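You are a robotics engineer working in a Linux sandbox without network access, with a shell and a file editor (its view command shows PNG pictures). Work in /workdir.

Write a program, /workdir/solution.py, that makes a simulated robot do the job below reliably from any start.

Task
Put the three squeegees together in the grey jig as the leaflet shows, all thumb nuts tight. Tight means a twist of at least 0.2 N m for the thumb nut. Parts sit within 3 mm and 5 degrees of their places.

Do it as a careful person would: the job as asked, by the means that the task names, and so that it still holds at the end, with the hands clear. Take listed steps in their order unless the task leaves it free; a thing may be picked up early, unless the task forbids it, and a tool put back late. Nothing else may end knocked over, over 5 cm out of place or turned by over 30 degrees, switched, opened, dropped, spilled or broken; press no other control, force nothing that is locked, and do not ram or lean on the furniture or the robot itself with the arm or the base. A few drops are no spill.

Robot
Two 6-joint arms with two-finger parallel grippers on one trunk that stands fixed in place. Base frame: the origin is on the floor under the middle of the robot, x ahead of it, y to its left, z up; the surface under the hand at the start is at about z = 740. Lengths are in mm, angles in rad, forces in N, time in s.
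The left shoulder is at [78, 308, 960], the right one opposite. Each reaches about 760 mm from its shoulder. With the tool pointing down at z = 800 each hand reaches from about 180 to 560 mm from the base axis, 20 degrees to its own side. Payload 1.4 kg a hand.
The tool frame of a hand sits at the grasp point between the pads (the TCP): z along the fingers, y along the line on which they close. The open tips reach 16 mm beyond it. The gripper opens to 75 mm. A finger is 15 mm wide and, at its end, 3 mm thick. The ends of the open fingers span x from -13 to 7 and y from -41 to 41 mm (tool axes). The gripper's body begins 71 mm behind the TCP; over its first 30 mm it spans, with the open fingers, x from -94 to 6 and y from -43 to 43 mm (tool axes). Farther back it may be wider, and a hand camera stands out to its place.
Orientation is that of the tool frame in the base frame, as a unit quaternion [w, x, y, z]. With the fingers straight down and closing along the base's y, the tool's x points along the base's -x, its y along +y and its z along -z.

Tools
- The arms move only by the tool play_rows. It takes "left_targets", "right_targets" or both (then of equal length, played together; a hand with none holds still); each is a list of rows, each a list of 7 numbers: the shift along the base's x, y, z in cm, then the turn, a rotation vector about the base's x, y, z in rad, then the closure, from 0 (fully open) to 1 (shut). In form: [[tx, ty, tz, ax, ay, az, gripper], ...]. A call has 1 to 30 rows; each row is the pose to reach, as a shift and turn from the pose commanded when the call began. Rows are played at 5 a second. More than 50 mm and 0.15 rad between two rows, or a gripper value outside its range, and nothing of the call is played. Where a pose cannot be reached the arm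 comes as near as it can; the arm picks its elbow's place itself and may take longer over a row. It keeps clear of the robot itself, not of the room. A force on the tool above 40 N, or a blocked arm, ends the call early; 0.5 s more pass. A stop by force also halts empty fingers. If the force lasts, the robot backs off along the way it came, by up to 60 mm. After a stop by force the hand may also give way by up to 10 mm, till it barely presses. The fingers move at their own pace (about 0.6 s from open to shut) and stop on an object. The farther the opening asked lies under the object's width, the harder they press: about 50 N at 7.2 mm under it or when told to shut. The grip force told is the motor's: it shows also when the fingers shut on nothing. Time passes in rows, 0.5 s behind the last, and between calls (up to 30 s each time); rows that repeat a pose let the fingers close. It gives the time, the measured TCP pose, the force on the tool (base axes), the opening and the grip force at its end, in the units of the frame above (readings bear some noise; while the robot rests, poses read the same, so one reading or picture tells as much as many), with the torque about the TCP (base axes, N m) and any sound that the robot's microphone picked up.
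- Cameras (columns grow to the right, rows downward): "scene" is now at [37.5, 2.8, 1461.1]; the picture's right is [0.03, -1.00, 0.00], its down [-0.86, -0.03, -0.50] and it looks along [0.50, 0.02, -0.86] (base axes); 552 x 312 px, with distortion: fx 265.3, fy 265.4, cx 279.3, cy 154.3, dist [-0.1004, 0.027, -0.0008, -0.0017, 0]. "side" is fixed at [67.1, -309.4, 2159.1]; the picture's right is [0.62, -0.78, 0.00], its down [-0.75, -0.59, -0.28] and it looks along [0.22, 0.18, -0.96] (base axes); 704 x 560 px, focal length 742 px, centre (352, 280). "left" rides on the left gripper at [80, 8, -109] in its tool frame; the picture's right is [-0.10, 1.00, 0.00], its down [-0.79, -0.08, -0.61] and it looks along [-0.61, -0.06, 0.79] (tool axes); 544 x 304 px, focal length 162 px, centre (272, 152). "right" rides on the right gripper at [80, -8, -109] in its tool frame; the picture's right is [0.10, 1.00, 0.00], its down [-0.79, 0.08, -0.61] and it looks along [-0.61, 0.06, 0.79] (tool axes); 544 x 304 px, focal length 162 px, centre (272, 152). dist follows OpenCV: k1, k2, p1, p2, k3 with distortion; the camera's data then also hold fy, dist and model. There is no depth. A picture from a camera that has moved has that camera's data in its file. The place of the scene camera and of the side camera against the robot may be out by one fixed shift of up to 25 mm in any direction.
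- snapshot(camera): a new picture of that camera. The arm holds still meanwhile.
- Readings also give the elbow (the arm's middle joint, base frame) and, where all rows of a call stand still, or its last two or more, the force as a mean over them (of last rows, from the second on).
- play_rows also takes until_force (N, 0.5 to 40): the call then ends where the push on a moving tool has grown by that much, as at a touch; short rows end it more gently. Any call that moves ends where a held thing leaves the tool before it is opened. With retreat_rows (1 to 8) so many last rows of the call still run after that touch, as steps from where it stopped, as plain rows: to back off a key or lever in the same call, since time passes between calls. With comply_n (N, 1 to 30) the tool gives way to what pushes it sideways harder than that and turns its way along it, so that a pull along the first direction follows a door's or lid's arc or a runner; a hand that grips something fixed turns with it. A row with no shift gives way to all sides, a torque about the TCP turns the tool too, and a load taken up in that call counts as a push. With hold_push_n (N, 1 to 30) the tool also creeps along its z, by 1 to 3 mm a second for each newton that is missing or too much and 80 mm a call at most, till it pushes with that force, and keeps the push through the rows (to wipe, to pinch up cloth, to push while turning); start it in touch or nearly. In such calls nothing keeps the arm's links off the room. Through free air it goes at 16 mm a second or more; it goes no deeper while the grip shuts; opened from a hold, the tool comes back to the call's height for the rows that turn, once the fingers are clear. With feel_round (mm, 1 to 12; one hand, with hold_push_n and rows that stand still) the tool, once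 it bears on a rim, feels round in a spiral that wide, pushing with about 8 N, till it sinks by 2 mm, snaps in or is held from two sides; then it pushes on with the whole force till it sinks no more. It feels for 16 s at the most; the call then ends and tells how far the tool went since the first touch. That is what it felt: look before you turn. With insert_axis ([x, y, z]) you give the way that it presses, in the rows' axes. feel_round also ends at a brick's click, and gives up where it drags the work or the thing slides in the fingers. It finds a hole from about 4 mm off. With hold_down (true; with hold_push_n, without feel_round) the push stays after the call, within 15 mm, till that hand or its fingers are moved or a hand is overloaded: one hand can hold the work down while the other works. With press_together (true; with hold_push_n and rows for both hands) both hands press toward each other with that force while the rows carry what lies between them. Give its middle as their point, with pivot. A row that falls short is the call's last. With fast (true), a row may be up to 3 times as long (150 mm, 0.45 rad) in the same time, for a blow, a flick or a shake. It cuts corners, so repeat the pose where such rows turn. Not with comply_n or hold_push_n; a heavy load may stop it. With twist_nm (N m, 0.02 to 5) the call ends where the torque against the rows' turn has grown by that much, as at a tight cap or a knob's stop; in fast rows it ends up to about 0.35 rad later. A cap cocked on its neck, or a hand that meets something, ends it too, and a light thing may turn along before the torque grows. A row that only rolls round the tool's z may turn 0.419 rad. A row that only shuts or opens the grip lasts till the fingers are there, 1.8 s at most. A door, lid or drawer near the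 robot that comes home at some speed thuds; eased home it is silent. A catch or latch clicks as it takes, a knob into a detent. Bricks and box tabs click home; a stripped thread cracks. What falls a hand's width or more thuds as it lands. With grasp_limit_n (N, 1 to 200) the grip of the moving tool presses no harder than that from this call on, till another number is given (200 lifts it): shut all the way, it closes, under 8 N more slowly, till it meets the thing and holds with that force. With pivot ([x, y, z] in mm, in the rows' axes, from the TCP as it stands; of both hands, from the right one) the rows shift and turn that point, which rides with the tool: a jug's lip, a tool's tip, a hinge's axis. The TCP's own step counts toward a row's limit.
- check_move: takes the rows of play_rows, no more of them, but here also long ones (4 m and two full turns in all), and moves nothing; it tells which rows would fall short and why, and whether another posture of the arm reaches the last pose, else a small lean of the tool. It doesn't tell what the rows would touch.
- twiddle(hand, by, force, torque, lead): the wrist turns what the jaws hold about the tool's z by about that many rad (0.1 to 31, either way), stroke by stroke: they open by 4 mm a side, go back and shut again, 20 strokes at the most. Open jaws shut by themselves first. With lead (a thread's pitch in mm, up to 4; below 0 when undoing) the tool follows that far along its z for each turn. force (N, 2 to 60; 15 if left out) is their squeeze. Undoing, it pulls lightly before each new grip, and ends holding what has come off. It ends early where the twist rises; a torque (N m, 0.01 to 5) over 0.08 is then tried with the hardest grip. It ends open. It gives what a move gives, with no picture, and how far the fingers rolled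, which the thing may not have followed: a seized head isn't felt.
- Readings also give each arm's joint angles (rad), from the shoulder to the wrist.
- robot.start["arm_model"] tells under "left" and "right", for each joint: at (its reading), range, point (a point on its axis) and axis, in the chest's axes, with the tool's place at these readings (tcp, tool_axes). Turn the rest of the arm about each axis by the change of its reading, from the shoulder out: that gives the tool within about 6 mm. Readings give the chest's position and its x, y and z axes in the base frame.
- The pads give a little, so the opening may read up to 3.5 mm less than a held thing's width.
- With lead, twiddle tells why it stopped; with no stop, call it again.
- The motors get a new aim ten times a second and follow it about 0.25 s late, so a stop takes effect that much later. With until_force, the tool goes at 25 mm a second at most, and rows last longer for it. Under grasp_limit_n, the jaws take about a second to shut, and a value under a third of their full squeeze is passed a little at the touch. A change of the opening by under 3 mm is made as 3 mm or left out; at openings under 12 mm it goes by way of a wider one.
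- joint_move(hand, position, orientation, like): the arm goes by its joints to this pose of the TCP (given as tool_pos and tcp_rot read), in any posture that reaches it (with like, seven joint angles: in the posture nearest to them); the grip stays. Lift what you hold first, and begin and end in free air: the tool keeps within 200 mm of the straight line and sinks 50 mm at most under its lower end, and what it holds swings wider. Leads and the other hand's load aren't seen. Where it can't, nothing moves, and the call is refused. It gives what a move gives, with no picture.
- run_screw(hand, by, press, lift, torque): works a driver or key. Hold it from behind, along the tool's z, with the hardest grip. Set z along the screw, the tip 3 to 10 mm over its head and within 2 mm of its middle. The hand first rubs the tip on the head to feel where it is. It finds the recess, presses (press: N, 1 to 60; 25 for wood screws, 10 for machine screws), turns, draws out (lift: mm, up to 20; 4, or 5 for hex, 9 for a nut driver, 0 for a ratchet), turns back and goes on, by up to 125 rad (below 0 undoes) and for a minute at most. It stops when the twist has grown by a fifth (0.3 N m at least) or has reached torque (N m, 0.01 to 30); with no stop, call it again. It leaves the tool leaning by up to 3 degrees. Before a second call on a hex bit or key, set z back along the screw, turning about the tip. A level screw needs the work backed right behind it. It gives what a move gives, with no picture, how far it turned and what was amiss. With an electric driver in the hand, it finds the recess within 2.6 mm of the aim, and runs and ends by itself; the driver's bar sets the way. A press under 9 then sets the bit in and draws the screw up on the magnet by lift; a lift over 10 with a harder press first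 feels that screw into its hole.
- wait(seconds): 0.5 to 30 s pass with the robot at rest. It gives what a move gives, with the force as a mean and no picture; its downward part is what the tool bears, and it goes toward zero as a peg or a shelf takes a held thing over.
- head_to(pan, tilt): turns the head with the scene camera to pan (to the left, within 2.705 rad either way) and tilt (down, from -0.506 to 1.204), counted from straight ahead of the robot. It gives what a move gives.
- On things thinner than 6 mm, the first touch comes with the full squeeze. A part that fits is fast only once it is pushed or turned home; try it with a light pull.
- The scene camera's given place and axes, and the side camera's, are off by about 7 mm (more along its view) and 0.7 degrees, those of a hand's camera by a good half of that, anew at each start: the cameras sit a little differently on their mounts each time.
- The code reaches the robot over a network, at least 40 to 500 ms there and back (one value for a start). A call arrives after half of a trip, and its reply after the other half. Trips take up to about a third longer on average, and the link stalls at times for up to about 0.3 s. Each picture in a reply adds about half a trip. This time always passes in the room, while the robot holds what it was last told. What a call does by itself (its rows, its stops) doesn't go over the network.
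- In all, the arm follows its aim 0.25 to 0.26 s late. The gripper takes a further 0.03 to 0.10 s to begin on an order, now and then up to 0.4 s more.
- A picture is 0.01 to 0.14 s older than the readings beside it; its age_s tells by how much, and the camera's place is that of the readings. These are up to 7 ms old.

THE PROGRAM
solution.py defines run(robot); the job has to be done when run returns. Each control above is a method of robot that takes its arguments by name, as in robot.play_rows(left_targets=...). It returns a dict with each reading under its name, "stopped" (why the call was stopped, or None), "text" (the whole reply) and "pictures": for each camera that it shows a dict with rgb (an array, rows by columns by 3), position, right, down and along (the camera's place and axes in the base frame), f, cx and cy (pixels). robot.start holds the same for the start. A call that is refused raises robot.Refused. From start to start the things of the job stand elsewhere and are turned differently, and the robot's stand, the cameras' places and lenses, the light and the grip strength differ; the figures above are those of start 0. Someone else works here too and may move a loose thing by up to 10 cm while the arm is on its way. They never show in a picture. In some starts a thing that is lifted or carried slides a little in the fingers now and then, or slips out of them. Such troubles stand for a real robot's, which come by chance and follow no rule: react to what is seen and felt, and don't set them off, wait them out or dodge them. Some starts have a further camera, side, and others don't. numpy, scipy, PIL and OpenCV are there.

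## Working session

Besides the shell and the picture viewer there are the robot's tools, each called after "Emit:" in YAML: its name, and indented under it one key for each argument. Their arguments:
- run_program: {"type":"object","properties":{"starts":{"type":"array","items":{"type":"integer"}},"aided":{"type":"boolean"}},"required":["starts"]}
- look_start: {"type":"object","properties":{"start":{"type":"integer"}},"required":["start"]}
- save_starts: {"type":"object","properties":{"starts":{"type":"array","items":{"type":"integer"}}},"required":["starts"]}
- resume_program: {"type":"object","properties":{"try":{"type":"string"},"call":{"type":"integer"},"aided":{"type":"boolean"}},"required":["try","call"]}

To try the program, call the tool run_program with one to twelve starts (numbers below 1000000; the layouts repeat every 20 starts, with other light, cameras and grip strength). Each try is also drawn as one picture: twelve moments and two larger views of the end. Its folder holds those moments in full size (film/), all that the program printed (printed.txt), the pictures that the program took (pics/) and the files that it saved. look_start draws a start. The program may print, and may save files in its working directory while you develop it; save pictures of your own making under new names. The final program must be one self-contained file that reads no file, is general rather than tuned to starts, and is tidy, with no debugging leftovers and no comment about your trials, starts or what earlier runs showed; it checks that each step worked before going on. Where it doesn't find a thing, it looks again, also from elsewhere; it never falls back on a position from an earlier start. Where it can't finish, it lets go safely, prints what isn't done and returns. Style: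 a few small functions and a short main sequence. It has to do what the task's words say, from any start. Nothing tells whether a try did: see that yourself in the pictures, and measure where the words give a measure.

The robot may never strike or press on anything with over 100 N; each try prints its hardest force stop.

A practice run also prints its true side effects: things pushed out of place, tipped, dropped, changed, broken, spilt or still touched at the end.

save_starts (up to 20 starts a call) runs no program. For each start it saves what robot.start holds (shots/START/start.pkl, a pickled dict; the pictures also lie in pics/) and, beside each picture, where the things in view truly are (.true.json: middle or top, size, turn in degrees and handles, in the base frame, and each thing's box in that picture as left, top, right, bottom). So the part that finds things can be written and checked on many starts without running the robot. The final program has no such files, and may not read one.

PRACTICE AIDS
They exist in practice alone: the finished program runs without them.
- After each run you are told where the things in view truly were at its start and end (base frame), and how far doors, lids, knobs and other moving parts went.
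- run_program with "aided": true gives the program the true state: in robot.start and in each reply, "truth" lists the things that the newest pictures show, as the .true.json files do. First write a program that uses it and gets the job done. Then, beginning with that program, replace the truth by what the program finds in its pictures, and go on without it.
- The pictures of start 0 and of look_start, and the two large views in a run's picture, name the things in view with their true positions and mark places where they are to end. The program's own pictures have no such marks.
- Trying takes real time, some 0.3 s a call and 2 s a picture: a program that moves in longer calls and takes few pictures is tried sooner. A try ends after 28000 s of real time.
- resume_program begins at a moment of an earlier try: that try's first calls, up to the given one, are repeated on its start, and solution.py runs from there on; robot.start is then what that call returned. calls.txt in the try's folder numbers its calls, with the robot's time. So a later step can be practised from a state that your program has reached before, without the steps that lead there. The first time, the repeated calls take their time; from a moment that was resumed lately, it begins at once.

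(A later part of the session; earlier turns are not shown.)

```bash
cd /workdir && sed -n 900,1378p solution.py
```

```text
    def hide_fitted(self, view, part):
        """The picture without those parts of this kind that are in the jig already."""
        for other in self.fitted:
            if type(other) is type(part):
                view.cover(other.shape.points(self.jig @ other.seat))
        return view

    def examine(self, part, rough):
        """The part's pose from close by, or None if it isn't there."""
        arm, height = self.nearer_arm(rough), max(45, part.size[2] + 18 + part.size[0] / 5)
        views = [self.hide_fitted(self.view_from_above(arm, rough, height, roll), part) for roll in part.view_rolls]
        pose = part.measure(views, rough)
        if pose is None:
            arm.park()
        return pose

    def candidates(self, part):
        """Rough poses at which the part may lie, beginning with where it was last carried to."""
        if part in self.carried:
            yield self.carried.pop(part)
        for view in self.searches():
            yield from spot(self.hide_fitted(view, part), part, np.array([450, 0, MAT]), (310, 660), 3)

    def find(self, part):
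        for rough in self.candidates(part):
            if (pose := self.examine(part, rough)) is not None:
                return pose
        raise Trouble(f'the {part.name} is not to be found')

    def see_seat(self, view, part, *more):
        """The part's seat as this picture shows it: by the jig, and then by the squeegee, which has play in it."""
        work, stack = self.work(*more), Shape()
        for other in {*self.fitted, *more}:
            if other.slot == part.slot:
                stack.add(other.shape, inv(part.seat) @ other.seat)
        found = locate(view, work, self.jig, (10, 10, 6, .02, .02, .04))
        if found.share < .4:
            raise Trouble('the jig is not where it was')
        self.jig, stack.solids = found.pose, Shape().add(work, inv(part.seat)).solids
        found = fit(view, stack, self.jig @ part.seat, (.6, .6, .2, .001, .001, .006), 2)
        return found.pose

    def effort(self, arm, tools):
        """How awkward these poses of the tool are: infinite if the gripper comes too near other things."""
        points = apply(inv(self.jig) @ tools, GRIPPER)
        over_work = np.zeros(points.shape[:-1], bool)
        for part in self.fitted:
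            over_work |= (abs(points[..., :2] - part.seat[:2, 3]) < part.size[:2] / 2 + 12).all(-1)
        clear = (points[..., 2] > np.where(over_work, HEADROOM, 28)).all(-1)
        efforts = np.full(clear.shape, np.inf)
        if clear.any():
            efforts[clear] = arm.effort(tools[clear])
        return efforts

    def hindrance(self, tools, width):
        """What speaks against these grips: the open fingers would come down on the work, or they were tried before."""
        sides = np.r_[grid((-6, 6), (7, 11), [13]), grid((-18, 6), (7, 12), [0]), grid([-30], (7, 15), [-20])]
        finger = sides + (0, width / 2, 0)
        points = apply(inv(self.jig) @ tools, np.r_[finger, finger * [1, -1, 1]])
        blocked = self.work().hides(1e4 * UP, points.reshape(-1, 3)).reshape(points.shape[:-1])
        again = sum(np.exp(-norm((tools - tool) * scale, axis=(-2, -1))) for tool in self.tried for scale in LIKENESS)
        return blocked.sum(-1) + again

    def plan(self, sources, options, goals, width):
        """The easiest way to take a thing from one of its equal poses, with one of the grips, to one of the goals."""
        plans, hindrance = [], self.hindrance(sources[:, None] @ options, width) + abs(options[:, 0, 3]) / 40
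        for arm in self.arms if len(goals) else ():
            here = self.effort(arm, sources[:, None] @ options) + hindrance
            usable = np.isfinite(here).any(0)
            there = self.effort(arm, goals[:, None] @ options[usable])
            for grip, start, end in zip(options[usable], here.T[usable], there.T):
                plans.append(Plan(arm, sources[start.argmin()], grip, goals[end.argmin()], width, start.min() + end.min()))
        return min((plan for plan in plans if plan.effort < np.inf), key=lambda plan: plan.effort, default=None)


# ---------------------------------------------------------------- taking and placing

def lower(arm, goal, force=4):
    """Go gently down to the goal or to a touch, and tell how far above the goal that is. A stop may be the joints'
    friction, so it has to come twice."""
    for _ in range(3):
        before = arm.tool()[2, 3]
        if not arm.go(goal, pace=2.5, until_force=force) or before - arm.tool()[2, 3] < 1.5:
            break
    return (arm.tool() - goal)[2, 3]


def approach(bench, thing, plan):
    """Bring the fingers down to their pose on a thing, looking at it on the way. Gives its pose in the tool's frame."""
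    arm, pose = bench.use(plan.arm), plan.source
    bench.tried.append(pose @ plan.grip)
    arm.travel(raised(pose @ plan.grip, 2 * thing.hover), opening=plan.width and plan.width + 14)
    for _ in range(3):
        view = arm.look()
        found = locate(thing.filtered(view), thing.shape, pose, thing.stray, enough=.8)
        if found.share < thing.least_share:
            raise Trouble(f'the {thing.name} is not where it was')
        pose = thing.levelled(view, found.pose, plan.source)
        if norm(arm.tool() - raised(pose @ plan.grip, thing.hover)) < 1.5:
            break
        arm.settle(raised(pose @ plan.grip, thing.hover))
    short = lower(arm, pose @ plan.grip, 6)
    if short > 5:
        raise Trouble(f'the fingers do not get down to the {thing.name}')
    return inv(raised(pose @ plan.grip, short)) @ pose


def grasp(arm, name, width):
    arm.go(opening=0, rest=3)
    check_grip(arm, name, width)


def check_grip(arm, name, width):
    if not width - 4.5 < arm.read('grip_width') < width + 2:
        raise Trouble(f'the {name} is not in the fingers')


def let_go(arm, height=30):
    arm.go(opening=min(75, arm.read('grip_width') + 12), rest=2)
    arm.go(raised(arm.tool(), height), pace=15)


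def set_down(bench, part, plan, hold):
    bench.carried[part] = plan.goal
    plan.arm.travel(raised(plan.goal @ inv(hold), 15))
    lower(plan.arm, raised(plan.goal @ inv(hold), -2))
    let_go(plan.arm)


def carry(bench, part, plan, deliver):
    """Take the part and deliver it. If that fails with the part in the fingers, it goes back to where it was."""
    hold = approach(bench, part, plan)
    grasp(plan.arm, part.name, plan.width)
    try:
        plan.arm.go(raised(plan.arm.tool(), 30), pace=15)
        check_grip(plan.arm, part.name, plan.width)
        deliver(bench, part, plan, hold)
    except Trouble:
        if plan.arm.closure == 1 and plan.arm.read('grip_width') > 3:
            set_down(bench, part, replace(plan, goal=plan.source), hold)
        raise


def see_fit(bench, arm, part, hold):
    """The part's pose in the fingers, in which it may have slid, and its seat."""
    check_grip(arm, part.name, part.width)
    view = arm.look()
    found = part.fit_held(view, arm.tool() @ hold)
    if found.share < .3:
        raise Trouble(f'the {part.name} does not show in the fingers')
    view.cover(part.shape.points(found.pose))
    return inv(arm.tool()) @ found.pose, bench.see_seat(view, part)


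def gap(part, pose, seat):
    """How far the part's ends are from their places, at most: across and in height."""
    ends = np.outer((-1, 1), [max(part.size[0] / 2 - 20, 0), 0, 0])
    miss = apply(pose, ends) - apply(seat, ends)
    return norm(miss[:, :2], axis=1).max(), miss[:, 2].max()


def feel_height(arm, nut, hold, seat):
    """The nut's pose in the fingers, put right by a touch on its stud: it is too small to judge its distance by eye."""
    arm.settle(raised(seat @ at(y=5), nut.rim + 8) @ inv(hold))
    lower(arm, raised(seat @ at(y=5), nut.rim - 9) @ inv(hold))
    height = gap(nut, arm.tool() @ hold, seat)[1]
    arm.go(raised(arm.tool(), 5))
    return hold @ at(z=nut.rim - height)


SEARCH = rigid(np.r_[np.zeros((2, 3)), spokes(4), np.zeros((1, 3)), 2 * spokes(7)] * (1.6, 1, 0))


def insert(bench, part, plan, hold):
    """Line the held part up over its seat and lower it. Where it doesn't go in, try a little to the side."""
    arm, twin = plan.arm, inv(bench.jig @ part.seat) @ plan.goal
    arm.travel(raised(plan.goal @ inv(hold), part.rim + 14))
    bench.carried[part] = plan.goal
    seen, seat = see_fit(bench, arm, part, hold)
    if isinstance(part, Nut):
        hold = seen = feel_height(arm, part, seen, seat @ twin)
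    arm.go(raised(seat @ twin, part.rim + 5) @ inv(seen), pace=10)
    seen, seat = see_fit(bench, arm, part, hold)
    for aside in twin @ SEARCH:
        arm.settle(raised(seat @ aside, part.rim + 3.5) @ inv(seen))
        lower(arm, raised(seat @ aside, part.release - 1) @ inv(seen))
        by_hand = (arm.tool() @ hold - seat)[2, 3]              # a picture may mistake its height in the fingers
        if isinstance(part, Nut) and by_hand < part.entered:
            return let_go(arm)                                  # its thread may have caught, so it must not be lifted
        seen, seat = see_fit(bench, arm, part, hold)
        across, height = gap(part, arm.tool() @ seen, seat @ twin)
        if across < 8 and max(height, by_hand - 2) < part.entered:
            if isinstance(part, Strip):
                arm.go(raised(arm.tool(), 3.5))                 # off the handle, which an opening finger would shift
            return let_go(arm)
        arm.go(raised(arm.tool(), max(4, part.rim + 4 - height)), pace=10)
    raise Trouble(f'the {part.name} does not go into its place')


def seen_gap(bench, arm, part):
    """The gap between a part that was let go and its seat."""
    view = arm.look()
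    seat = bench.see_seat(view, part, part)
    found = best_fit(part.filtered(view), part.shape, [seat, raised(seat, 5)], (.5, .5, 5, .01, .04, .008), 4)
    missing = found.share < .4 or (found.pose - seat)[2, 3] < -6 or isinstance(part, Strip) and part.is_missing(view, seat)
    return (np.inf, np.inf) if missing else gap(part, found.pose, seat)


def press_home(part, plan):
    """Press on a strip with the shut fingers. Tells how far above its seat it stays."""
    arm, touch = plan.arm, raised(plan.goal @ plan.grip, part.size[2] + 1)
    arm.go(raised(touch, 25), opening=0)
    height = lower(arm, raised(touch, -3), 6) - 3
    let_go(arm)
    return height


def is_seated(bench, part, plan):
    bench.use(plan.arm).travel(raised(plan.goal @ plan.grip, part.release + 30), opening=plan.width + 14)
    across, height = seen_gap(bench, plan.arm, part)
    if isinstance(part, Strip) and across < 2.8 and height > 7:
        height = press_home(part, plan)
    return across < 2.8 and height < part.slack


# ---------------------------------------------------------------- bringing things within reach

def plan_drag(bench, thing, pose, options, way, width):
    plan = bench.plan(pose[None], np.array(options), rigid([way]) @ pose, width)
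    if plan is None:
        raise Trouble(f'the {thing.name} lies out of reach')
    return plan


def drag(arm, way, give, lift=0):
    """Take the fingers, and what they hold or hook, along a shift. The joints' give is made up for, up to so many mm;
    beyond that the thing is stuck, and is left there."""
    start, lag = raised(arm.tool(), lift), 0
    for shift in np.outer(np.r_[[0] * (lift // 4), np.linspace(0, 1, int(norm(way) / 8) + 2), [1] * 4], way):
        wanted = arm.solve(rigid(shift) @ start)[0]
        if norm((arm.tool(wanted + lag) - arm.tool())[:3, 3]) > give or norm(arm.read('contact_force')) > 25:
            break
        arm.go(arm.tool(wanted + lag), pace=8, follow=0)
        lag += .6 * (wanted - arm.angles())
    arm.go(raised(arm.tool(), -lift), pace=10, follow=0)


def move_jig(bench, way):
    """Slide the jig by one of its nearest brackets. That end is raised, more with each attempt, so as not to catch on
    the table's edge."""
    ahead = np.sign(bench.jig[0, 1])
    slot, options = 0 if ahead > 0 else 2, []
    for side in (-1, 1):
        outside, yaws = (10.3, [(1 - side) * np.pi / 2]) if bench.fitted else (4.5, [0, np.pi])
        options += list(grips((side * (LENGTHS[slot] / 2 + outside), SLOT_Y[slot] - 22.5 * ahead, PLATE + 1), 0, yaws, [0]))
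    jig = Thing('jig', bench.work())
    plan = plan_drag(bench, jig, bench.jig, options, way, 28)
    approach(bench, jig, plan)
    grasp(plan.arm, jig.name, plan.width)
    drag(plan.arm, way, 65, lift=min(3 + 3 * len(bench.tried), 12))
    let_go(plan.arm, 50)


def overreach(bench, part):
    """How far the part's seat lies beyond the middle of the stretch in which the hands can work."""
    return (bench.jig @ part.seat)[0, 3] - np.mean([arm.base[0] for arm in bench.arms]) - 305


def fetch_jig(bench, tolerance=7):
    """The far seats are beyond the hands' reach, so the jig is brought nearer."""
    jig = bench.find_jig()
    bench.home = jig if bench.home is None else bench.home
    beyond = overreach(bench, Bar(1))
    if abs(beyond) > tolerance:
        move_jig(bench, np.array([-beyond, 0, 0]))
    return abs(beyond) <= tolerance


def return_jig(bench):
    if bench.home is None:
        return True
    way = (bench.home - bench.find_jig())[:3, 3]
    if norm(way) > 35:
        move_jig(bench, way - 20 * unit(way))
    return norm(way) <= 35


def shove(bench, part, pose):
    """Pull a far part nearer, or push one that is too near away, with the shut fingers behind its neck."""
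    neck = apply(pose, part.neck)
    offset = neck[:2] - bench.nearer_arm(pose).base
    beyond = offset - unit(offset) * np.clip(norm(offset), 270, 460)
    if norm(beyond) < 25:
        raise Trouble(f'the {part.name} cannot be taken where it lies')
    frame = at(*neck, heading(beyond if isinstance(part, Nut) else pose[:2, 1] * (pose[:2, 1] @ beyond)))
    way, tip = -min(norm(beyond), 80) * frame[:3, 0], (part.width / 2 + 16, 0, -3)
    hooks = [frame @ leaning(tip, *turn, 0) @ at(z=-TIP) for turn in grid((-90, 90), np.arange(0, 41, 5)) * DEG]
    plan = plan_drag(bench, part, pose, inv(pose) @ hooks, way, 0)
    approach(bench, part, plan)
    drag(plan.arm, way, 43)
    plan.arm.go(raised(plan.arm.tool(), 35), pace=15)


def plan_seating(bench, part, pose):
    return bench.plan(pose @ part.twins, part.grips(), bench.jig @ part.seat @ part.twins, part.width)


def good_stands(bench, part, pose):
    """Poses from which the part could be seated, the best first: on a mat or, for a strip, turned round where it is."""
    places = pose[None] if isinstance(part, Strip) else free_places(bench.overview(), part, yaw_of(bench.jig))
    stands = places if isinstance(part, Nut) else np.r_[places, places @ at(yaw=np.pi)]
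    plans = filter(None, (plan_seating(bench, part, stand) for stand in stands))
    arm = bench.nearer_arm(pose)
    plans = sorted(plans, key=lambda plan: (bench.nearer_arm(plan.source) is not arm,
                                            plan.effort + norm(plan.source - pose) / 300))
    return np.array([plan.source for plan in plans]).reshape(-1, 4, 4)


def stopovers(bench, part, pose):
    """Plans that take the part to a good stand: a handle also by a stud; a nut as upright as may be, or else
    sideways to the arm, which lets the wrist tip it up the next time."""
    stands = good_stands(bench, part, pose)
    if isinstance(part, Nut):
        level = heading(pose[2]) + np.array([-15, 0, 15, 165, 180, 195]) * DEG
        sources = pose @ (at(yaw=level) if tilt_of(pose) % np.pi > 5 * DEG else part.twins)
        neck, depth = (part.neck, 8) if tilt_of(pose) < 2 else (8 * UP, 5)
        options = grips(neck, depth, [0], np.arange(-180, 180, 5) * DEG)
        for tilt, stand in product((0, 10, 20, 30, 50, 90, 105, 110, 180), stands[:1]):
            sideways = heading(stand[:2, 3] - bench.nearer_arm(stand).base) + np.array([-75, 75]) * DEG
            goals = at(*stand[:3, 3]) @ tipped(ALL_ROUND if tilt < 40 else sideways, (-tilt * DEG, tilt * DEG))
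            lift = MAT - part.shape.points(goals)[..., 2].min(-1) + 7 * (90 < tilt < 180)
            yield bench.plan(sources, options, raised(goals, lift), part.width)
    else:
        yield bench.plan(pose[None], part.grips(), stands[:3], part.width)
    if isinstance(part, Handle):
        studs = [grips((side * STUD_X[part.slot], STUD_Y, 24), 7, (-np.pi / 2, np.pi / 2)) for side in (-1, 1)]
        for goals in (stands[:3], stands):
            yield bench.plan(pose[None], np.concatenate(studs), goals, 6)


def rearrange(bench, part, pose):
    """Make it easier to take a part to its seat."""
    seats = bench.jig @ part.seat @ part.twins
    if plans := list(filter(None, stopovers(bench, part, pose))):
        carry(bench, part, min(plans, key=lambda plan: max(plan.effort, 4)), set_down)      # the first fairly easy one
    elif bench.effort(bench.nearer_arm(pose), seats[:, None] @ part.grips()).min() == np.inf:
        move_jig(bench, np.array([-15 * np.sign(overreach(bench, part)), 0, 0]))
    else:
        shove(bench, part, pose)


# ---------------------------------------------------------------- the steps

WALL = 570                                  # the table ends at a wall, a little over so far to the left of the jig
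TIGHT = .35                                 # N m: well over the 0.2 that is asked, as the wrist's reading is coarse


def prepare(bench, arm):
    jig = bench.find_jig()
    arm.wall = min(arm.wall, jig[1, 3] + WALL)
    return calibrate(arm, jig) and norm(bench.find_jig() - jig) < 6


def place(bench, part):
    if not fetch_jig(bench, 35):
        return False
    pose = bench.find(part)
    toppled = isinstance(part, Nut) and tilt_of(pose) > 5 * DEG
    plan = None if toppled else plan_seating(bench, part, pose)
    if plan is None:
        rearrange(bench, part, pose)
        return False
    fell_in = min(gap(part, pose, seat)[0] for seat in bench.jig @ part.seat @ part.twins) < 6
    if not (fell_in and is_seated(bench, part, plan)):
        carry(bench, part, plan, insert)
        if not is_seated(bench, part, plan):
            raise Trouble(f'the {part.name} does not sit in its place')
    bench.fitted.append(part)
    return True


def line_up(bench, arm, nut):
    """Bring the open fingers round the nut. Gives the tool's poses along a stroke, which keep the wrist over it."""
    place = (bench.jig @ nut.seat)[:3, 3]
    stroke = grips((0, 0, 12), 5.5, heading(place[:2] - arm.base) + np.arange(112.5, -113, -7.5) * DEG, [10 * DEG])
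    reached = arm.reaches(at(*place) @ stroke)
    stretches = np.cumsum(~reached)
    stroke = stroke[reached & (stretches == np.bincount(stretches, reached).argmax())]
    if len(stroke) < 10:
        raise Trouble(f'the {nut.name} is out of reach')
    middle = stroke[len(stroke) // 2]
    arm.travel(at(*place + 28 * UP) @ middle, opening=40)
    for _ in range(2):
        place = bench.see_seat(arm.look(), nut)[:3, 3]
        arm.go(at(*place + 22 * UP) @ middle)
    lower(arm, at(*place) @ middle)
    return raised(at(*place) @ stroke, np.linspace(0, -1, len(stroke)))


def regrip(arm, nut, stroke):
    """Take the nut anew at the stroke's start. Gives the twist that is read while the wrist turns nothing."""
    arm.go(opening=40, rest=2)
    reached = norm(stroke[:, :3, 0] - arm.tool()[:3, 0], axis=1).argmin()
    arm.go(*stroke[reached::-1], stroke[1])
    idle = arm.read('wrist_torque')[2]
    grasp(arm, nut.name, nut.width)
    return idle


def turn_tight(arm, nut, stroke):
    """One stroke. Where the nut resists it is turned on in steps, as the hand springs back from a stop."""
    idle = regrip(arm, nut, stroke)
    stopped = arm.go(*stroke[2:], twist_nm=.25)
    if stopped or arm.read('wrist_torque')[2] - idle > .2:
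        idle = regrip(arm, nut, stroke)
        for pose in stroke[2:14]:
            arm.go(pose, rest=2, follow=0)
            if arm.read('wrist_torque')[2] - idle > TIGHT:
                return True
    return False


def tighten(bench, nut):
    arm = bench.nearer_arm(bench.find_jig() @ nut.seat)
    stroke = line_up(bench, arm, nut)
    if not any(turn_tight(arm, nut, stroke) for _ in range(450 // len(stroke))):
        raise Trouble(f'the {nut.name} does not get tight')
    let_go(arm)
    return seen_gap(bench, arm, nut)[1] < 4


def withdraw(bench):
    for arm in bench.arms:
        arm.park()
    return True


def empty_hand(arm):
    """Let go, after lowering whatever the fingers still hold."""
    if arm.closure == 1:
        if arm.read('grip_width') > 3:
            with suppress(Trouble):
                lower(arm, raised(arm.tool(), TABLE + TIP - arm.tool()[2, 3]))
        let_go(arm)


def persist(bench, step, *things, tries=14):
    """Repeat a step, each time with empty hands, till it tells that it is done. Tells whether it got done."""
    reason, bench.tried = 'it does not come right', []
    for _ in range(tries):
        try:
            for arm in bench.arms:
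                empty_hand(arm)
            if step(bench, *things):
                return True
        except (Trouble, bench.robot.Refused, np.linalg.LinAlgError) as trouble:
            reason = trouble
    print('Giving up:', reason)
    return False


def all_steps(bench):
    steps = [(prepare, arm) for arm in bench.arms] + [(fetch_jig,)]
    for part in PARTS:
        steps += [(place, part), (tighten, part)] if isinstance(part, Nut) else [(place, part)]
    return steps


def run(robot):
    bench = Bench(robot)
    steps = all_steps(bench)
    while steps and persist(bench, *steps[0]):
        del steps[0]
    steps += [(step,) for step in (return_jig, withdraw) if not persist(bench, step)]
    for step, *things in steps:
        print('Not done:', step.__name__.replace('_', ' '), *(thing.name for thing in things))
    if not steps:
        print('The three squeegees are together, with all nuts tight.')
```

Emit:
run_program:
  starts: [1000,1001,1002,1003,1004,1005,1006,1007,1008,1009,1010,1011]

```text
start 1000: the program ran to its end; ended at 2534 s after 1214 calls; force stops 0; side effects: none; picture: runs/059_start1000/film.png
truly, at the start (base frame, mm): squeegee jig middle [500.0, -50.0, 752.0], turned -90.0 degrees; long squeegee handle middle [624.0, 318.0, 766.0], turned -91.0 degrees; orange squeegee rubber middle [636.0, -367.0, 760.0], turned -89.0 degrees; long clamp bar middle [433.0, -370.0, 759.0], turned -89.0 degrees; medium squeegee handle middle [527.0, 240.0, 766.0], turned -88.0 degrees; green squeegee rubber middle [568.0, -368.0, 760.0], turned -89.0 degrees; medium clamp bar middle [383.0, -370.0, 759.0], turned -89.0 degrees; short squeegee handle middle [440.0, 237.0, 766.0], turned -88.0 degrees; blue squeegee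 rubber middle [500.0, -369.0, 760.0], turned -89.0 degrees; short clamp bar middle [333.0, -371.0, 759.0], turned -89.0 degrees; thumb nut middle [506.0, 383.0, 748.0], turned 176.0 degrees; thumb nut middle [445.0, 371.0, 752.0], turned 81.0 degrees; thumb nut middle [312.0, 343.0, 757.0], turned 95.0 degrees; thumb nut middle [540.0, 131.0, 757.0], turned -157.0 degrees; thumb nut middle [380.0, 276.0, 757.0], turned 171.0 degrees; thumb nut middle [320.0, 298.0, 757.0], turned -5.0 degrees
truly, at the end (base frame, mm): squeegee jig middle [470.0, -55.0, 752.0], turned -92.0 degrees; long squeegee handle middle [570.0, -58.0, 773.0], turned -92.0 degrees; orange squeegee rubber middle [547.0, -57.0, 768.0], turned -92.0 degrees; long clamp bar middle [556.0, -58.0, 774.0], turned 88.0 degrees; medium squeegee handle middle [475.0, -55.0, 773.0], turned -92.0 degrees; green squeegee rubber middle [452.0, -53.0, 768.0], turned -92.0 degrees; medium clamp bar middle [460.0, -55.0, 774.0], turned 88.0 degrees; short squeegee handle middle [380.0, -53.0, 773.0], turned -92.0 degrees; blue squeegee rubber middle [355.0, -51.0, 768.0], turned -92.0 degrees; short clamp bar middle [364.0, -52.0, 774.0], turned 88.0 degrees; thumb nut middle [366.0, -22.0, 785.0], turned 89.0 degrees; thumb nut middle [552.0, -128.0, 785.0], turned 81.0 degrees; thumb nut middle [364.0, -82.0, 785.0], turned -13.0 degrees; thumb nut middle [558.0, 12.0, 785.0], turned 155.0 degrees; thumb nut middle [458.0, -104.0, 785.0], turned 108.0 degrees; thumb nut middle [462.0, -5.0, 785.0], turned -72.0 degrees
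The three squeegees are together, with all nuts tight.

start 1001: the program ran to its end; ended at 2329 s after 1176 calls; force stops 0; side effects: none; picture: runs/059_start1001/film.png
truly, at the start (base frame, mm): squeegee jig middle [450.0, 50.0, 752.0], turned -90.0 degrees; long squeegee handle middle [576.0, 360.0, 766.0], turned -95.0 degrees; orange squeegee rubber middle [587.0, -223.0, 760.0], turned -87.0 degrees; long clamp bar middle [384.0, -235.0, 759.0], turned -87.0 degrees; medium squeegee handle middle [489.0, 367.0, 766.0], turned -95.0 degrees; green squeegee rubber middle [519.0, -227.0, 760.0], turned -87.0 degrees; medium clamp bar middle [334.0, -238.0, 759.0], turned -87.0 degrees; short squeegee handle middle [402.0, 375.0, 766.0], turned -95.0 degrees; blue squeegee rubber middle [451.0, -231.0, 760.0], turned -87.0 degrees; short clamp bar middle [284.0, -241.0, 759.0], turned -87.0 degrees; thumb nut middle [367.0, 484.0, 757.0], turned 55.0 degrees; thumb nut middle [332.0, 377.0, 757.0], turned -73.0 degrees; thumb nut middle [495.0, 478.0, 757.0], turned -47.0 degrees; thumb nut middle [293.0, 330.0, 757.0], turned 109.0 degrees; thumb nut middle [396.0, 257.0, 757.0], turned 120.0 degrees; thumb nut middle [347.0, 246.0, 752.0], turned 173.0 degrees
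truly, at the end (base frame, mm): squeegee jig middle [425.0, 51.0, 752.0], turned -91.0 degrees; long squeegee handle middle [525.0, 50.0, 773.0], turned -91.0 degrees; orange squeegee rubber middle [502.0, 50.0, 768.0], turned -91.0 degrees; long clamp bar middle [511.0, 50.0, 774.0], turned -91.0 degrees; medium squeegee handle middle [430.0, 52.0, 773.0], turned -91.0 degrees; green squeegee rubber middle [407.0, 52.0, 768.0], turned -91.0 degrees; medium clamp bar middle [416.0, 51.0, 774.0], turned -91.0 degrees; short squeegee handle middle [335.0, 53.0, 773.0], turned -91.0 degrees; blue squeegee rubber middle [312.0, 54.0, 768.0], turned -91.0 degrees; short clamp bar middle [321.0, 52.0, 774.0], turned -91.0 degrees; thumb nut middle [321.0, 83.0, 785.0], turned -52.0 degrees; thumb nut middle [414.0, 2.0, 785.0], turned -161.0 degrees; thumb nut middle [416.0, 102.0, 785.0], turned -176.0 degrees; thumb nut middle [320.0, 23.0, 785.0], turned 40.0 degrees; thumb nut middle [511.0, 120.0, 785.0], turned 73.0 degrees; thumb nut middle [509.0, -20.0, 785.0], turned -71.0 degrees
The three squeegees are together, with all nuts tight.

start 1002: the program ran to its end; ended at 2282 s after 1166 calls; force stops 0; side effects: none; picture: runs/059_start1002/film.png
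truly, at the start (base frame, mm): squeegee jig middle [400.0, 100.0, 752.0], turned -90.0 degrees; long squeegee handle middle [579.0, 451.0, 766.0], turned 95.0 degrees; orange squeegee rubber middle [533.0, -181.0, 760.0], turned -90.0 degrees; long clamp bar middle [330.0, -183.0, 759.0], turned -90.0 degrees; medium squeegee handle middle [463.0, 424.0, 766.0], turned -98.0 degrees; green squeegee rubber middle [465.0, -182.0, 760.0], turned -90.0 degrees; medium clamp bar middle [280.0, -183.0, 759.0], turned -90.0 degrees; short squeegee handle middle [372.0, 432.0, 766.0], turned 97.0 degrees; blue squeegee rubber middle [397.0, -182.0, 760.0], turned -90.0 degrees; short clamp bar middle [230.0, -184.0, 759.0], turned -90.0 degrees; thumb nut middle [473.0, 288.0, 757.0], turned -94.0 degrees; thumb nut middle [232.0, 328.0, 757.0], turned 39.0 degrees; thumb nut middle [375.0, 348.0, 757.0], turned 149.0 degrees; thumb nut middle [363.0, 516.0, 757.0], turned -178.0 degrees; thumb nut middle [203.0, 273.0, 753.0], turned -84.0 degrees; thumb nut middle [301.0, 288.0, 757.0], turned -85.0 degrees
truly, at the end (base frame, mm): squeegee jig middle [377.0, 96.0, 752.0], turned -92.0 degrees; long squeegee handle middle [477.0, 94.0, 773.0], turned -92.0 degrees; orange squeegee rubber middle [454.0, 95.0, 768.0], turned -92.0 degrees; long clamp bar middle [463.0, 94.0, 774.0], turned -92.0 degrees; medium squeegee handle middle [382.0, 96.0, 773.0], turned -92.0 degrees; green squeegee rubber middle [359.0, 97.0, 768.0], turned -93.0 degrees; medium clamp bar middle [368.0, 97.0, 774.0], turned -92.0 degrees; short squeegee handle middle [287.0, 99.0, 773.0], turned -92.0 degrees; blue squeegee rubber middle [264.0, 99.0, 768.0], turned -92.0 degrees; short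 clamp bar middle [273.0, 98.0, 774.0], turned -92.0 degrees; thumb nut middle [465.0, 164.0, 785.0], turned -118.0 degrees; thumb nut middle [274.0, 129.0, 785.0], turned -3.0 degrees; thumb nut middle [366.0, 46.0, 785.0], turned 102.0 degrees; thumb nut middle [369.0, 146.0, 785.0], turned 26.0 degrees; thumb nut middle [460.0, 24.0, 785.0], turned 137.0 degrees; thumb nut middle [271.0, 69.0, 785.0], turned -152.0 degrees
The three squeegees are together, with all nuts tight.

start 1003: the program ran to its end; ended at 2139 s after 1165 calls; force stops 0; side effects: none; picture: runs/059_start1003/film.png
truly, at the start (base frame, mm): squeegee jig middle [500.0, 100.0, 752.0], turned -90.0 degrees; long squeegee handle middle [662.0, 469.0, 766.0], turned -90.0 degrees; orange squeegee rubber middle [633.0, -184.0, 760.0], turned -91.0 degrees; long clamp bar middle [431.0, -179.0, 759.0], turned -91.0 degrees; medium squeegee handle middle [542.0, 388.0, 766.0], turned -91.0 degrees; green squeegee rubber middle [565.0, -183.0, 760.0], turned -91.0 degrees; medium clamp bar middle [381.0, -178.0, 759.0], turned -91.0 degrees; short squeegee handle middle [455.0, 389.0, 766.0], turned -91.0 degrees; blue squeegee rubber middle [497.0, -181.0, 760.0], turned -91.0 degrees; short clamp bar middle [331.0, -177.0, 759.0], turned -91.0 degrees; thumb nut middle [307.0, 465.0, 753.0], turned -91.0 degrees; thumb nut middle [421.0, 287.0, 757.0], turned -28.0 degrees; thumb nut middle [584.0, 520.0, 752.0], turned -178.0 degrees; thumb nut middle [505.0, 511.0, 757.0], turned -25.0 degrees; thumb nut middle [421.0, 511.0, 757.0], turned 80.0 degrees; thumb nut middle [336.0, 332.0, 757.0], turned -81.0 degrees
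truly, at the end (base frame, mm): squeegee jig middle [470.0, 103.0, 752.0], turned -89.0 degrees; long squeegee handle middle [569.0, 104.0, 773.0], turned -89.0 degrees; orange squeegee rubber middle [546.0, 104.0, 768.0], turned -90.0 degrees; long clamp bar middle [555.0, 104.0, 774.0], turned -89.0 degrees; medium squeegee handle middle [475.0, 103.0, 773.0], turned -90.0 degrees; green squeegee rubber middle [451.0, 104.0, 768.0], turned -90.0 degrees; medium clamp bar middle [460.0, 103.0, 774.0], turned -90.0 degrees; short squeegee handle middle [380.0, 102.0, 773.0], turned -90.0 degrees; blue squeegee rubber middle [356.0, 102.0, 768.0], turned -90.0 degrees; short clamp bar middle [365.0, 102.0, 774.0], turned -90.0 degrees; thumb nut middle [460.0, 53.0, 785.0], turned 161.0 degrees; thumb nut middle [554.0, 174.0, 785.0], turned -49.0 degrees; thumb nut middle [555.0, 34.0, 785.0], turned 177.0 degrees; thumb nut middle [365.0, 132.0, 785.0], turned -6.0 degrees; thumb nut middle [365.0, 72.0, 785.0], turned -7.0 degrees; thumb nut middle [459.0, 153.0, 785.0], turned -129.0 degrees
The three squeegees are together, with all nuts tight.

start 1004: the program ran to its end; ended at 2617 s after 1316 calls; force stops 0; side effects: none; picture: runs/059_start1004/film.png
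truly, at the start (base frame, mm): squeegee jig middle [500.0, 100.0, 752.0], turned -90.0 degrees; long squeegee handle middle [635.0, 395.0, 766.0], turned -90.0 degrees; orange squeegee rubber middle [634.0, -226.0, 760.0], turned -88.0 degrees; long clamp bar middle [431.0, -233.0, 759.0], turned -88.0 degrees; medium squeegee handle middle [548.0, 395.0, 766.0], turned -90.0 degrees; green squeegee rubber middle [566.0, -228.0, 760.0], turned -88.0 degrees; medium clamp bar middle [381.0, -235.0, 759.0], turned -88.0 degrees; short squeegee handle middle [425.0, 374.0, 766.0], turned 95.0 degrees; blue squeegee rubber middle [498.0, -231.0, 760.0], turned -88.0 degrees; short clamp bar middle [331.0, -237.0, 759.0], turned -88.0 degrees; thumb nut middle [429.0, 504.0, 757.0], turned -34.0 degrees; thumb nut middle [556.0, 283.0, 757.0], turned 118.0 degrees; thumb nut middle [479.0, 530.0, 750.0], turned 40.0 degrees; thumb nut middle [416.0, 255.0, 753.0], turned -173.0 degrees; thumb nut middle [329.0, 274.0, 757.0], turned 90.0 degrees; thumb nut middle [377.0, 534.0, 753.0], turned -3.0 degrees
truly, at the end (base frame, mm): squeegee jig middle [473.0, 103.0, 752.0], turned -92.0 degrees; long squeegee handle middle [572.0, 101.0, 773.0], turned -92.0 degrees; orange squeegee rubber middle [549.0, 102.0, 768.0], turned -92.0 degrees; long clamp bar middle [557.0, 101.0, 774.0], turned 88.0 degrees; medium squeegee handle middle [477.0, 103.0, 773.0], turned -92.0 degrees; green squeegee rubber middle [454.0, 104.0, 768.0], turned -92.0 degrees; medium clamp bar middle [463.0, 103.0, 774.0], turned -92.0 degrees; short squeegee handle middle [382.0, 105.0, 773.0], turned -92.0 degrees; blue squeegee rubber middle [358.0, 107.0, 768.0], turned -93.0 degrees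; short clamp bar middle [367.0, 105.0, 774.0], turned -92.0 degrees; thumb nut middle [366.0, 76.0, 785.0], turned -59.0 degrees; thumb nut middle [555.0, 31.0, 785.0], turned 70.0 degrees; thumb nut middle [461.0, 54.0, 785.0], turned -75.0 degrees; thumb nut middle [559.0, 171.0, 785.0], turned -47.0 degrees; thumb nut middle [369.0, 136.0, 785.0], turned 40.0 degrees; thumb nut middle [464.0, 154.0, 785.0], turned -70.0 degrees
The three squeegees are together, with all nuts tight.

start 1005: the program ran to its end; ended at 2302 s after 1335 calls; force stops 0; side effects: none; picture: runs/059_start1005/film.png
truly, at the start (base frame, mm): squeegee jig middle [456.0, 110.0, 752.0], turned 92.0 degrees; long squeegee handle middle [638.0, 404.0, 766.0], turned -89.0 degrees; orange squeegee rubber middle [630.0, -183.0, 760.0], turned -90.0 degrees; long clamp bar middle [427.0, -184.0, 759.0], turned -90.0 degrees; medium squeegee handle middle [551.0, 402.0, 766.0], turned -89.0 degrees; green squeegee rubber middle [562.0, -183.0, 760.0], turned -90.0 degrees; medium clamp bar middle [377.0, -184.0, 759.0], turned -90.0 degrees; short squeegee handle middle [414.0, 418.0, 766.0], turned 89.0 degrees; blue squeegee rubber middle [494.0, -184.0, 760.0], turned -90.0 degrees; short clamp bar middle [327.0, -184.0, 759.0], turned -90.0 degrees; thumb nut middle [486.0, 308.0, 757.0], turned 151.0 degrees; thumb nut middle [567.0, 520.0, 757.0], turned -57.0 degrees; thumb nut middle [349.0, 358.0, 757.0], turned 26.0 degrees; thumb nut middle [342.0, 512.0, 757.0], turned -114.0 degrees; thumb nut middle [328.0, 458.0, 757.0], turned 17.0 degrees; thumb nut middle [444.0, 539.0, 753.0], turned 179.0 degrees
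truly, at the end (base frame, mm): squeegee jig middle [426.0, 110.0, 752.0], turned 82.0 degrees; long squeegee handle middle [326.0, 124.0, 773.0], turned 82.0 degrees; orange squeegee rubber middle [350.0, 121.0, 768.0], turned 82.0 degrees; long clamp bar middle [341.0, 122.0, 774.0], turned -98.0 degrees; medium squeegee handle middle [420.0, 111.0, 773.0], turned 82.0 degrees; green squeegee rubber middle [443.0, 107.0, 768.0], turned 82.0 degrees; medium clamp bar middle [435.0, 109.0, 774.0], turned -98.0 degrees; short squeegee handle middle [514.0, 98.0, 773.0], turned 82.0 degrees; blue squeegee rubber middle [537.0, 94.0, 768.0], turned 82.0 degrees; short clamp bar middle [530.0, 96.0, 774.0], turned -98.0 degrees; thumb nut middle [442.0, 158.0, 785.0], turned 98.0 degrees; thumb nut middle [351.0, 191.0, 785.0], turned -151.0 degrees; thumb nut middle [331.0, 52.0, 785.0], turned -65.0 degrees; thumb nut middle [533.0, 126.0, 785.0], turned 168.0 degrees; thumb nut middle [525.0, 66.0, 785.0], turned -34.0 degrees; thumb nut middle [428.0, 59.0, 785.0], turned 25.0 degrees
The three squeegees are together, with all nuts tight.

start 1006: the program ran to its end; ended at 2118 s after 1157 calls; force stops 0; side effects: none; picture: runs/059_start1006/film.png
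truly, at the start (base frame, mm): squeegee jig middle [450.0, 0.0, 752.0], turned -90.0 degrees; long squeegee handle middle [580.0, 327.0, 766.0], turned -85.0 degrees; orange squeegee rubber middle [586.0, -311.0, 760.0], turned -96.0 degrees; long clamp bar middle [384.0, -291.0, 759.0], turned -96.0 degrees; medium squeegee handle middle [493.0, 320.0, 766.0], turned -85.0 degrees; green squeegee rubber middle [518.0, -305.0, 760.0], turned -96.0 degrees; medium clamp bar middle [334.0, -287.0, 759.0], turned -96.0 degrees; short squeegee handle middle [407.0, 312.0, 766.0], turned -85.0 degrees; blue squeegee rubber middle [451.0, -298.0, 760.0], turned -96.0 degrees; short clamp bar middle [284.0, -282.0, 759.0], turned -96.0 degrees; thumb nut middle [348.0, 256.0, 757.0], turned 67.0 degrees; thumb nut middle [434.0, 432.0, 757.0], turned -122.0 degrees; thumb nut middle [272.0, 301.0, 757.0], turned -32.0 degrees; thumb nut middle [353.0, 429.0, 757.0], turned -59.0 degrees; thumb nut middle [387.0, 388.0, 757.0], turned 3.0 degrees; thumb nut middle [516.0, 182.0, 753.0], turned 4.0 degrees
truly, at the end (base frame, mm): squeegee jig middle [422.0, 5.0, 752.0], turned -85.0 degrees; long squeegee handle middle [521.0, 14.0, 773.0], turned -85.0 degrees; orange squeegee rubber middle [498.0, 11.0, 768.0], turned -85.0 degrees; long clamp bar middle [507.0, 13.0, 774.0], turned -85.0 degrees; medium squeegee handle middle [426.0, 6.0, 773.0], turned -85.0 degrees; green squeegee rubber middle [403.0, 3.0, 768.0], turned -85.0 degrees; medium clamp bar middle [412.0, 4.0, 774.0], turned -85.0 degrees; short squeegee handle middle [332.0, -3.0, 773.0], turned -86.0 degrees; blue squeegee rubber middle [309.0, -5.0, 768.0], turned -85.0 degrees; short clamp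 bar middle [318.0, -4.0, 774.0], turned -85.0 degrees; thumb nut middle [500.0, 82.0, 785.0], turned -12.0 degrees; thumb nut middle [319.0, -34.0, 785.0], turned 158.0 degrees; thumb nut middle [315.0, 26.0, 785.0], turned -93.0 degrees; thumb nut middle [407.0, 54.0, 785.0], turned -141.0 degrees; thumb nut middle [416.0, -45.0, 785.0], turned -123.0 degrees; thumb nut middle [512.0, -57.0, 785.0], turned 9.0 degrees
The three squeegees are together, with all nuts tight.

start 1007: the program ran to its end; ended at 2441 s after 1335 calls; force stops 0; side effects: sq nut long2 on the floor; sq handle short on the floor; sq rubber short on the floor; sq bar short on the floor; sq nut short2 on the floor; picture: runs/059_start1007/film.png
truly, at the start (base frame, mm): squeegee jig middle [500.0, 0.0, 752.0], turned -90.0 degrees; long squeegee handle middle [631.0, 351.0, 766.0], turned 88.0 degrees; orange squeegee rubber middle [638.0, -290.0, 760.0], turned -86.0 degrees; long clamp bar middle [435.0, -304.0, 759.0], turned -86.0 degrees; medium squeegee handle middle [603.0, 191.0, 766.0], turned -170.0 degrees; green squeegee rubber middle [570.0, -294.0, 760.0], turned -86.0 degrees; medium clamp bar middle [386.0, -308.0, 759.0], turned -86.0 degrees; short squeegee handle middle [461.0, 295.0, 766.0], turned -90.0 degrees; blue squeegee rubber middle [502.0, -299.0, 760.0], turned -86.0 degrees; short clamp bar middle [336.0, -311.0, 759.0], turned -86.0 degrees; thumb nut middle [561.0, 354.0, 757.0], turned 31.0 degrees; thumb nut middle [465.0, 406.0, 757.0], turned -1.0 degrees; thumb nut middle [332.0, 432.0, 749.0], turned 65.0 degrees; thumb nut middle [487.0, 183.0, 757.0], turned 25.0 degrees; thumb nut middle [437.0, 200.0, 757.0],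 turned 15.0 degrees; thumb nut middle [373.0, 261.0, 757.0], turned 58.0 degrees
truly, at the end (base frame, mm): squeegee jig middle [477.0, 8.0, 752.0], turned -87.0 degrees; long squeegee handle middle [576.0, 13.0, 773.0], turned -87.0 degrees; orange squeegee rubber middle [553.0, 11.0, 768.0], turned -87.0 degrees; long clamp bar middle [562.0, 12.0, 774.0], turned 93.0 degrees; medium squeegee handle middle [482.0, 8.0, 773.0], turned -87.0 degrees; green squeegee rubber middle [459.0, 6.0, 768.0], turned -87.0 degrees; medium clamp bar middle [468.0, 7.0, 774.0], turned 93.0 degrees; short squeegee handle middle [96.0, 373.0, 20.0], turned 29.0 degrees; blue squeegee rubber middle [85.0, 394.0, 24.0], turned 29.0 degrees; short clamp bar middle [90.0, 386.0, 18.0], turned -151.0 degrees; thumb nut middle [557.0, 83.0, 785.0], turned -74.0 degrees; thumb nut middle [115.0, 401.0, 8.0], turned 30.0 degrees; thumb nut middle [565.0, -57.0, 785.0], turned -53.0 degrees; thumb nut middle [469.0, -42.0, 785.0], turned 22.0 degrees; thumb nut middle [464.0, 58.0, 785.0], turned -25.0 degrees; thumb nut middle [63.0, 372.0, 8.0], turned -60.0 degrees
The three squeegees are together, with all nuts tight.

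start 1008: the program ran to its end; ended at 2376 s after 1198 calls; force stops 0; side effects: none; picture: runs/059_start1008/film.png
truly, at the start (base frame, mm): squeegee jig middle [450.0, -50.0, 752.0], turned -90.0 degrees; long squeegee handle middle [584.0, 249.0, 766.0], turned -90.0 degrees; orange squeegee rubber middle [598.0, -363.0, 760.0], turned -91.0 degrees; long clamp bar middle [395.0, -361.0, 759.0], turned -91.0 degrees; medium squeegee handle middle [494.0, 355.0, 766.0], turned 99.0 degrees; green squeegee rubber middle [530.0, -363.0, 760.0], turned -91.0 degrees; medium clamp bar middle [345.0, -361.0, 759.0], turned -91.0 degrees; short squeegee handle middle [410.0, 248.0, 766.0], turned -90.0 degrees; blue squeegee rubber middle [462.0, -362.0, 760.0], turned -91.0 degrees; short clamp bar middle [295.0, -361.0, 759.0], turned -91.0 degrees; thumb nut middle [290.0, 113.0, 750.0], turned -122.0 degrees; thumb nut middle [314.0, 380.0, 752.0], turned -32.0 degrees; thumb nut middle [292.0, 323.0, 757.0], turned -83.0 degrees; thumb nut middle [499.0, 140.0, 757.0], turned -19.0 degrees; thumb nut middle [301.0, 261.0, 757.0], turned 105.0 degrees; thumb nut middle [339.0, 184.0, 757.0], turned -57.0 degrees
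truly, at the end (base frame, mm): squeegee jig middle [422.0, -49.0, 752.0], turned -90.0 degrees; long squeegee handle middle [522.0, -48.0, 773.0], turned -90.0 degrees; orange squeegee rubber middle [498.0, -49.0, 768.0], turned -90.0 degrees; long clamp bar middle [507.0, -48.0, 774.0], turned 90.0 degrees; medium squeegee handle middle [427.0, -49.0, 773.0], turned -90.0 degrees; green squeegee rubber middle [404.0, -49.0, 768.0], turned -90.0 degrees; medium clamp bar middle [413.0, -50.0, 774.0], turned -90.0 degrees; short squeegee handle middle [332.0, -50.0, 773.0], turned -90.0 degrees; blue squeegee rubber middle [308.0, -50.0, 768.0], turned -90.0 degrees; short clamp bar middle [317.0, -49.0, 774.0], turned 91.0 degrees; thumb nut middle [317.0, -20.0, 785.0], turned -139.0 degrees; thumb nut middle [317.0, -80.0, 785.0], turned 157.0 degrees; thumb nut middle [412.0, 1.0, 785.0], turned -144.0 degrees; thumb nut middle [507.0, -118.0, 785.0], turned -63.0 degrees; thumb nut middle [412.0, -99.0, 785.0], turned 37.0 degrees; thumb nut middle [507.0, 22.0, 785.0], turned -22.0 degrees
The three squeegees are together, with all nuts tight.

start 1009: the program ran to its end; ended at 2394 s after 1151 calls; force stops 0; side effects: none; picture: runs/059_start1009/film.png
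truly, at the start (base frame, mm): squeegee jig middle [400.0, 0.0, 752.0], turned -90.0 degrees; long squeegee handle middle [548.0, 328.0, 766.0], turned -87.0 degrees; orange squeegee rubber middle [544.0, -301.0, 760.0], turned -90.0 degrees; long clamp bar middle [341.0, -301.0, 759.0], turned -90.0 degrees; medium squeegee handle middle [448.0, 299.0, 766.0], turned -87.0 degrees; green squeegee rubber middle [476.0, -301.0, 760.0], turned -90.0 degrees; medium clamp bar middle [291.0, -301.0, 759.0], turned -90.0 degrees; short squeegee handle middle [361.0, 294.0, 766.0], turned -87.0 degrees; blue squeegee rubber middle [408.0, -301.0, 760.0], turned -90.0 degrees; short clamp bar middle [241.0, -301.0, 759.0], turned -90.0 degrees; thumb nut middle [308.0, 209.0, 757.0], turned -73.0 degrees; thumb nut middle [209.0, 402.0, 751.0], turned -26.0 degrees; thumb nut middle [407.0, 432.0, 750.0], turned 36.0 degrees; thumb nut middle [389.0, 209.0, 757.0], turned -154.0 degrees; thumb nut middle [209.0, 330.0, 753.0], turned -86.0 degrees; thumb nut middle [221.0, 216.0, 752.0], turned -24.0 degrees
truly, at the end (base frame, mm): squeegee jig middle [379.0, -3.0, 752.0], turned -91.0 degrees; long squeegee handle middle [479.0, -5.0, 773.0], turned -91.0 degrees; orange squeegee rubber middle [456.0, -5.0, 768.0], turned -91.0 degrees; long clamp bar middle [464.0, -5.0, 774.0], turned 89.0 degrees; medium squeegee handle middle [384.0, -3.0, 773.0], turned -91.0 degrees; green squeegee rubber middle [360.0, -3.0, 768.0], turned -91.0 degrees; medium clamp bar middle [370.0, -4.0, 774.0], turned 89.0 degrees; short squeegee handle middle [289.0, -2.0, 773.0], turned -92.0 degrees; blue squeegee rubber middle [265.0, -2.0, 768.0], turned -91.0 degrees; short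 clamp bar middle [274.0, -3.0, 774.0], turned 88.0 degrees; thumb nut middle [275.0, 28.0, 785.0], turned -121.0 degrees; thumb nut middle [370.0, 47.0, 785.0], turned 3.0 degrees; thumb nut middle [368.0, -53.0, 785.0], turned -136.0 degrees; thumb nut middle [273.0, -32.0, 785.0], turned 159.0 degrees; thumb nut middle [465.0, 66.0, 785.0], turned 35.0 degrees; thumb nut middle [462.0, -74.0, 785.0], turned 16.0 degrees
The three squeegees are together, with all nuts tight.

start 1010: the program ran to its end; ended at 2202 s after 1248 calls; force stops 0; side effects: none; picture: runs/059_start1010/film.png
truly, at the start (base frame, mm): squeegee jig middle [500.0, 50.0, 752.0], turned -90.0 degrees; long squeegee handle middle [634.0, 415.0, 766.0], turned -87.0 degrees; orange squeegee rubber middle [655.0, -234.0, 760.0], turned -90.0 degrees; long clamp bar middle [452.0, -232.0, 759.0], turned -90.0 degrees; medium squeegee handle middle [547.0, 410.0, 766.0], turned -87.0 degrees; green squeegee rubber middle [587.0, -233.0, 760.0], turned -90.0 degrees; medium clamp bar middle [402.0, -232.0, 759.0], turned -90.0 degrees; short squeegee handle middle [460.0, 405.0, 766.0], turned -87.0 degrees; blue squeegee rubber middle [519.0, -233.0, 760.0], turned -90.0 degrees; short clamp bar middle [352.0, -232.0, 759.0], turned -90.0 degrees; thumb nut middle [484.0, 225.0, 748.0], turned -67.0 degrees; thumb nut middle [458.0, 294.0, 757.0], turned -64.0 degrees; thumb nut middle [386.0, 340.0, 757.0], turned 44.0 degrees; thumb nut middle [322.0, 289.0, 752.0], turned 133.0 degrees; thumb nut middle [585.0, 305.0, 757.0], turned -86.0 degrees; thumb nut middle [331.0, 452.0, 757.0], turned -123.0 degrees
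truly, at the end (base frame, mm): squeegee jig middle [469.0, 51.0, 752.0], turned -92.0 degrees; long squeegee handle middle [569.0, 49.0, 773.0], turned -92.0 degrees; orange squeegee rubber middle [545.0, 50.0, 768.0], turned -92.0 degrees; long clamp bar middle [554.0, 49.0, 774.0], turned -92.0 degrees; medium squeegee handle middle [474.0, 52.0, 773.0], turned -92.0 degrees; green squeegee rubber middle [450.0, 53.0, 768.0], turned -92.0 degrees; medium clamp bar middle [459.0, 52.0, 774.0], turned -92.0 degrees; short squeegee handle middle [379.0, 54.0, 773.0], turned -92.0 degrees; blue squeegee rubber middle [355.0, 56.0, 768.0], turned -92.0 degrees; short clamp bar middle [364.0, 54.0, 774.0], turned -92.0 degrees; thumb nut middle [365.0, 85.0, 785.0], turned -115.0 degrees; thumb nut middle [460.0, 102.0, 785.0], turned -112.0 degrees; thumb nut middle [457.0, 2.0, 785.0], turned -22.0 degrees; thumb nut middle [556.0, 119.0, 785.0], turned 91.0 degrees; thumb nut middle [552.0, -21.0, 785.0], turned -130.0 degrees; thumb nut middle [363.0, 25.0, 785.0], turned 147.0 degrees
The three squeegees are together, with all nuts tight.

start 1011: the program ran to its end; ended at 2581 s after 1266 calls; force stops 0; side effects: none; picture: runs/059_start1011/film.png
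truly, at the start (base frame, mm): squeegee jig middle [500.0, 100.0, 752.0], turned -90.0 degrees; long squeegee handle middle [671.0, 477.0, 766.0], turned 100.0 degrees; orange squeegee rubber middle [639.0, -196.0, 760.0], turned -90.0 degrees; long clamp bar middle [436.0, -195.0, 759.0], turned -90.0 degrees; medium squeegee handle middle [539.0, 405.0, 766.0], turned -92.0 degrees; green squeegee rubber middle [571.0, -196.0, 760.0], turned -90.0 degrees; medium clamp bar middle [386.0, -194.0, 759.0], turned -90.0 degrees; short squeegee handle middle [367.0, 392.0, 766.0], turned -106.0 degrees; blue squeegee rubber middle [503.0, -195.0, 760.0], turned -90.0 degrees; short clamp bar middle [336.0, -194.0, 759.0], turned -90.0 degrees; thumb nut middle [448.0, 260.0, 748.0], turned 17.0 degrees; thumb nut middle [371.0, 520.0, 757.0], turned 94.0 degrees; thumb nut middle [512.0, 267.0, 753.0], turned 177.0 degrees; thumb nut middle [438.0, 518.0, 757.0], turned -96.0 degrees; thumb nut middle [331.0, 289.0, 757.0], turned 62.0 degrees; thumb nut middle [607.0, 319.0, 757.0], turned -91.0 degrees
truly, at the end (base frame, mm): squeegee jig middle [474.0, 103.0, 752.0], turned -90.0 degrees; long squeegee handle middle [573.0, 104.0, 773.0], turned -90.0 degrees; orange squeegee rubber middle [550.0, 103.0, 768.0], turned -90.0 degrees; long clamp bar middle [559.0, 104.0, 774.0], turned -90.0 degrees; medium squeegee handle middle [479.0, 104.0, 773.0], turned -90.0 degrees; green squeegee rubber middle [455.0, 103.0, 768.0], turned -90.0 degrees; medium clamp bar middle [464.0, 103.0, 774.0], turned -90.0 degrees; short squeegee handle middle [384.0, 103.0, 773.0], turned -90.0 degrees; blue squeegee rubber middle [361.0, 104.0, 768.0], turned -90.0 degrees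; short clamp bar middle [369.0, 104.0, 774.0], turned -91.0 degrees; thumb nut middle [369.0, 73.0, 785.0], turned -53.0 degrees; thumb nut middle [464.0, 154.0, 785.0], turned 12.0 degrees; thumb nut middle [558.0, 34.0, 785.0], turned 64.0 degrees; thumb nut middle [558.0, 174.0, 785.0], turned -162.0 degrees; thumb nut middle [369.0, 133.0, 785.0], turned 16.0 degrees; thumb nut middle [463.0, 54.0, 785.0], turned 108.0 degrees
The three squeegees are together, with all nuts tight.
```

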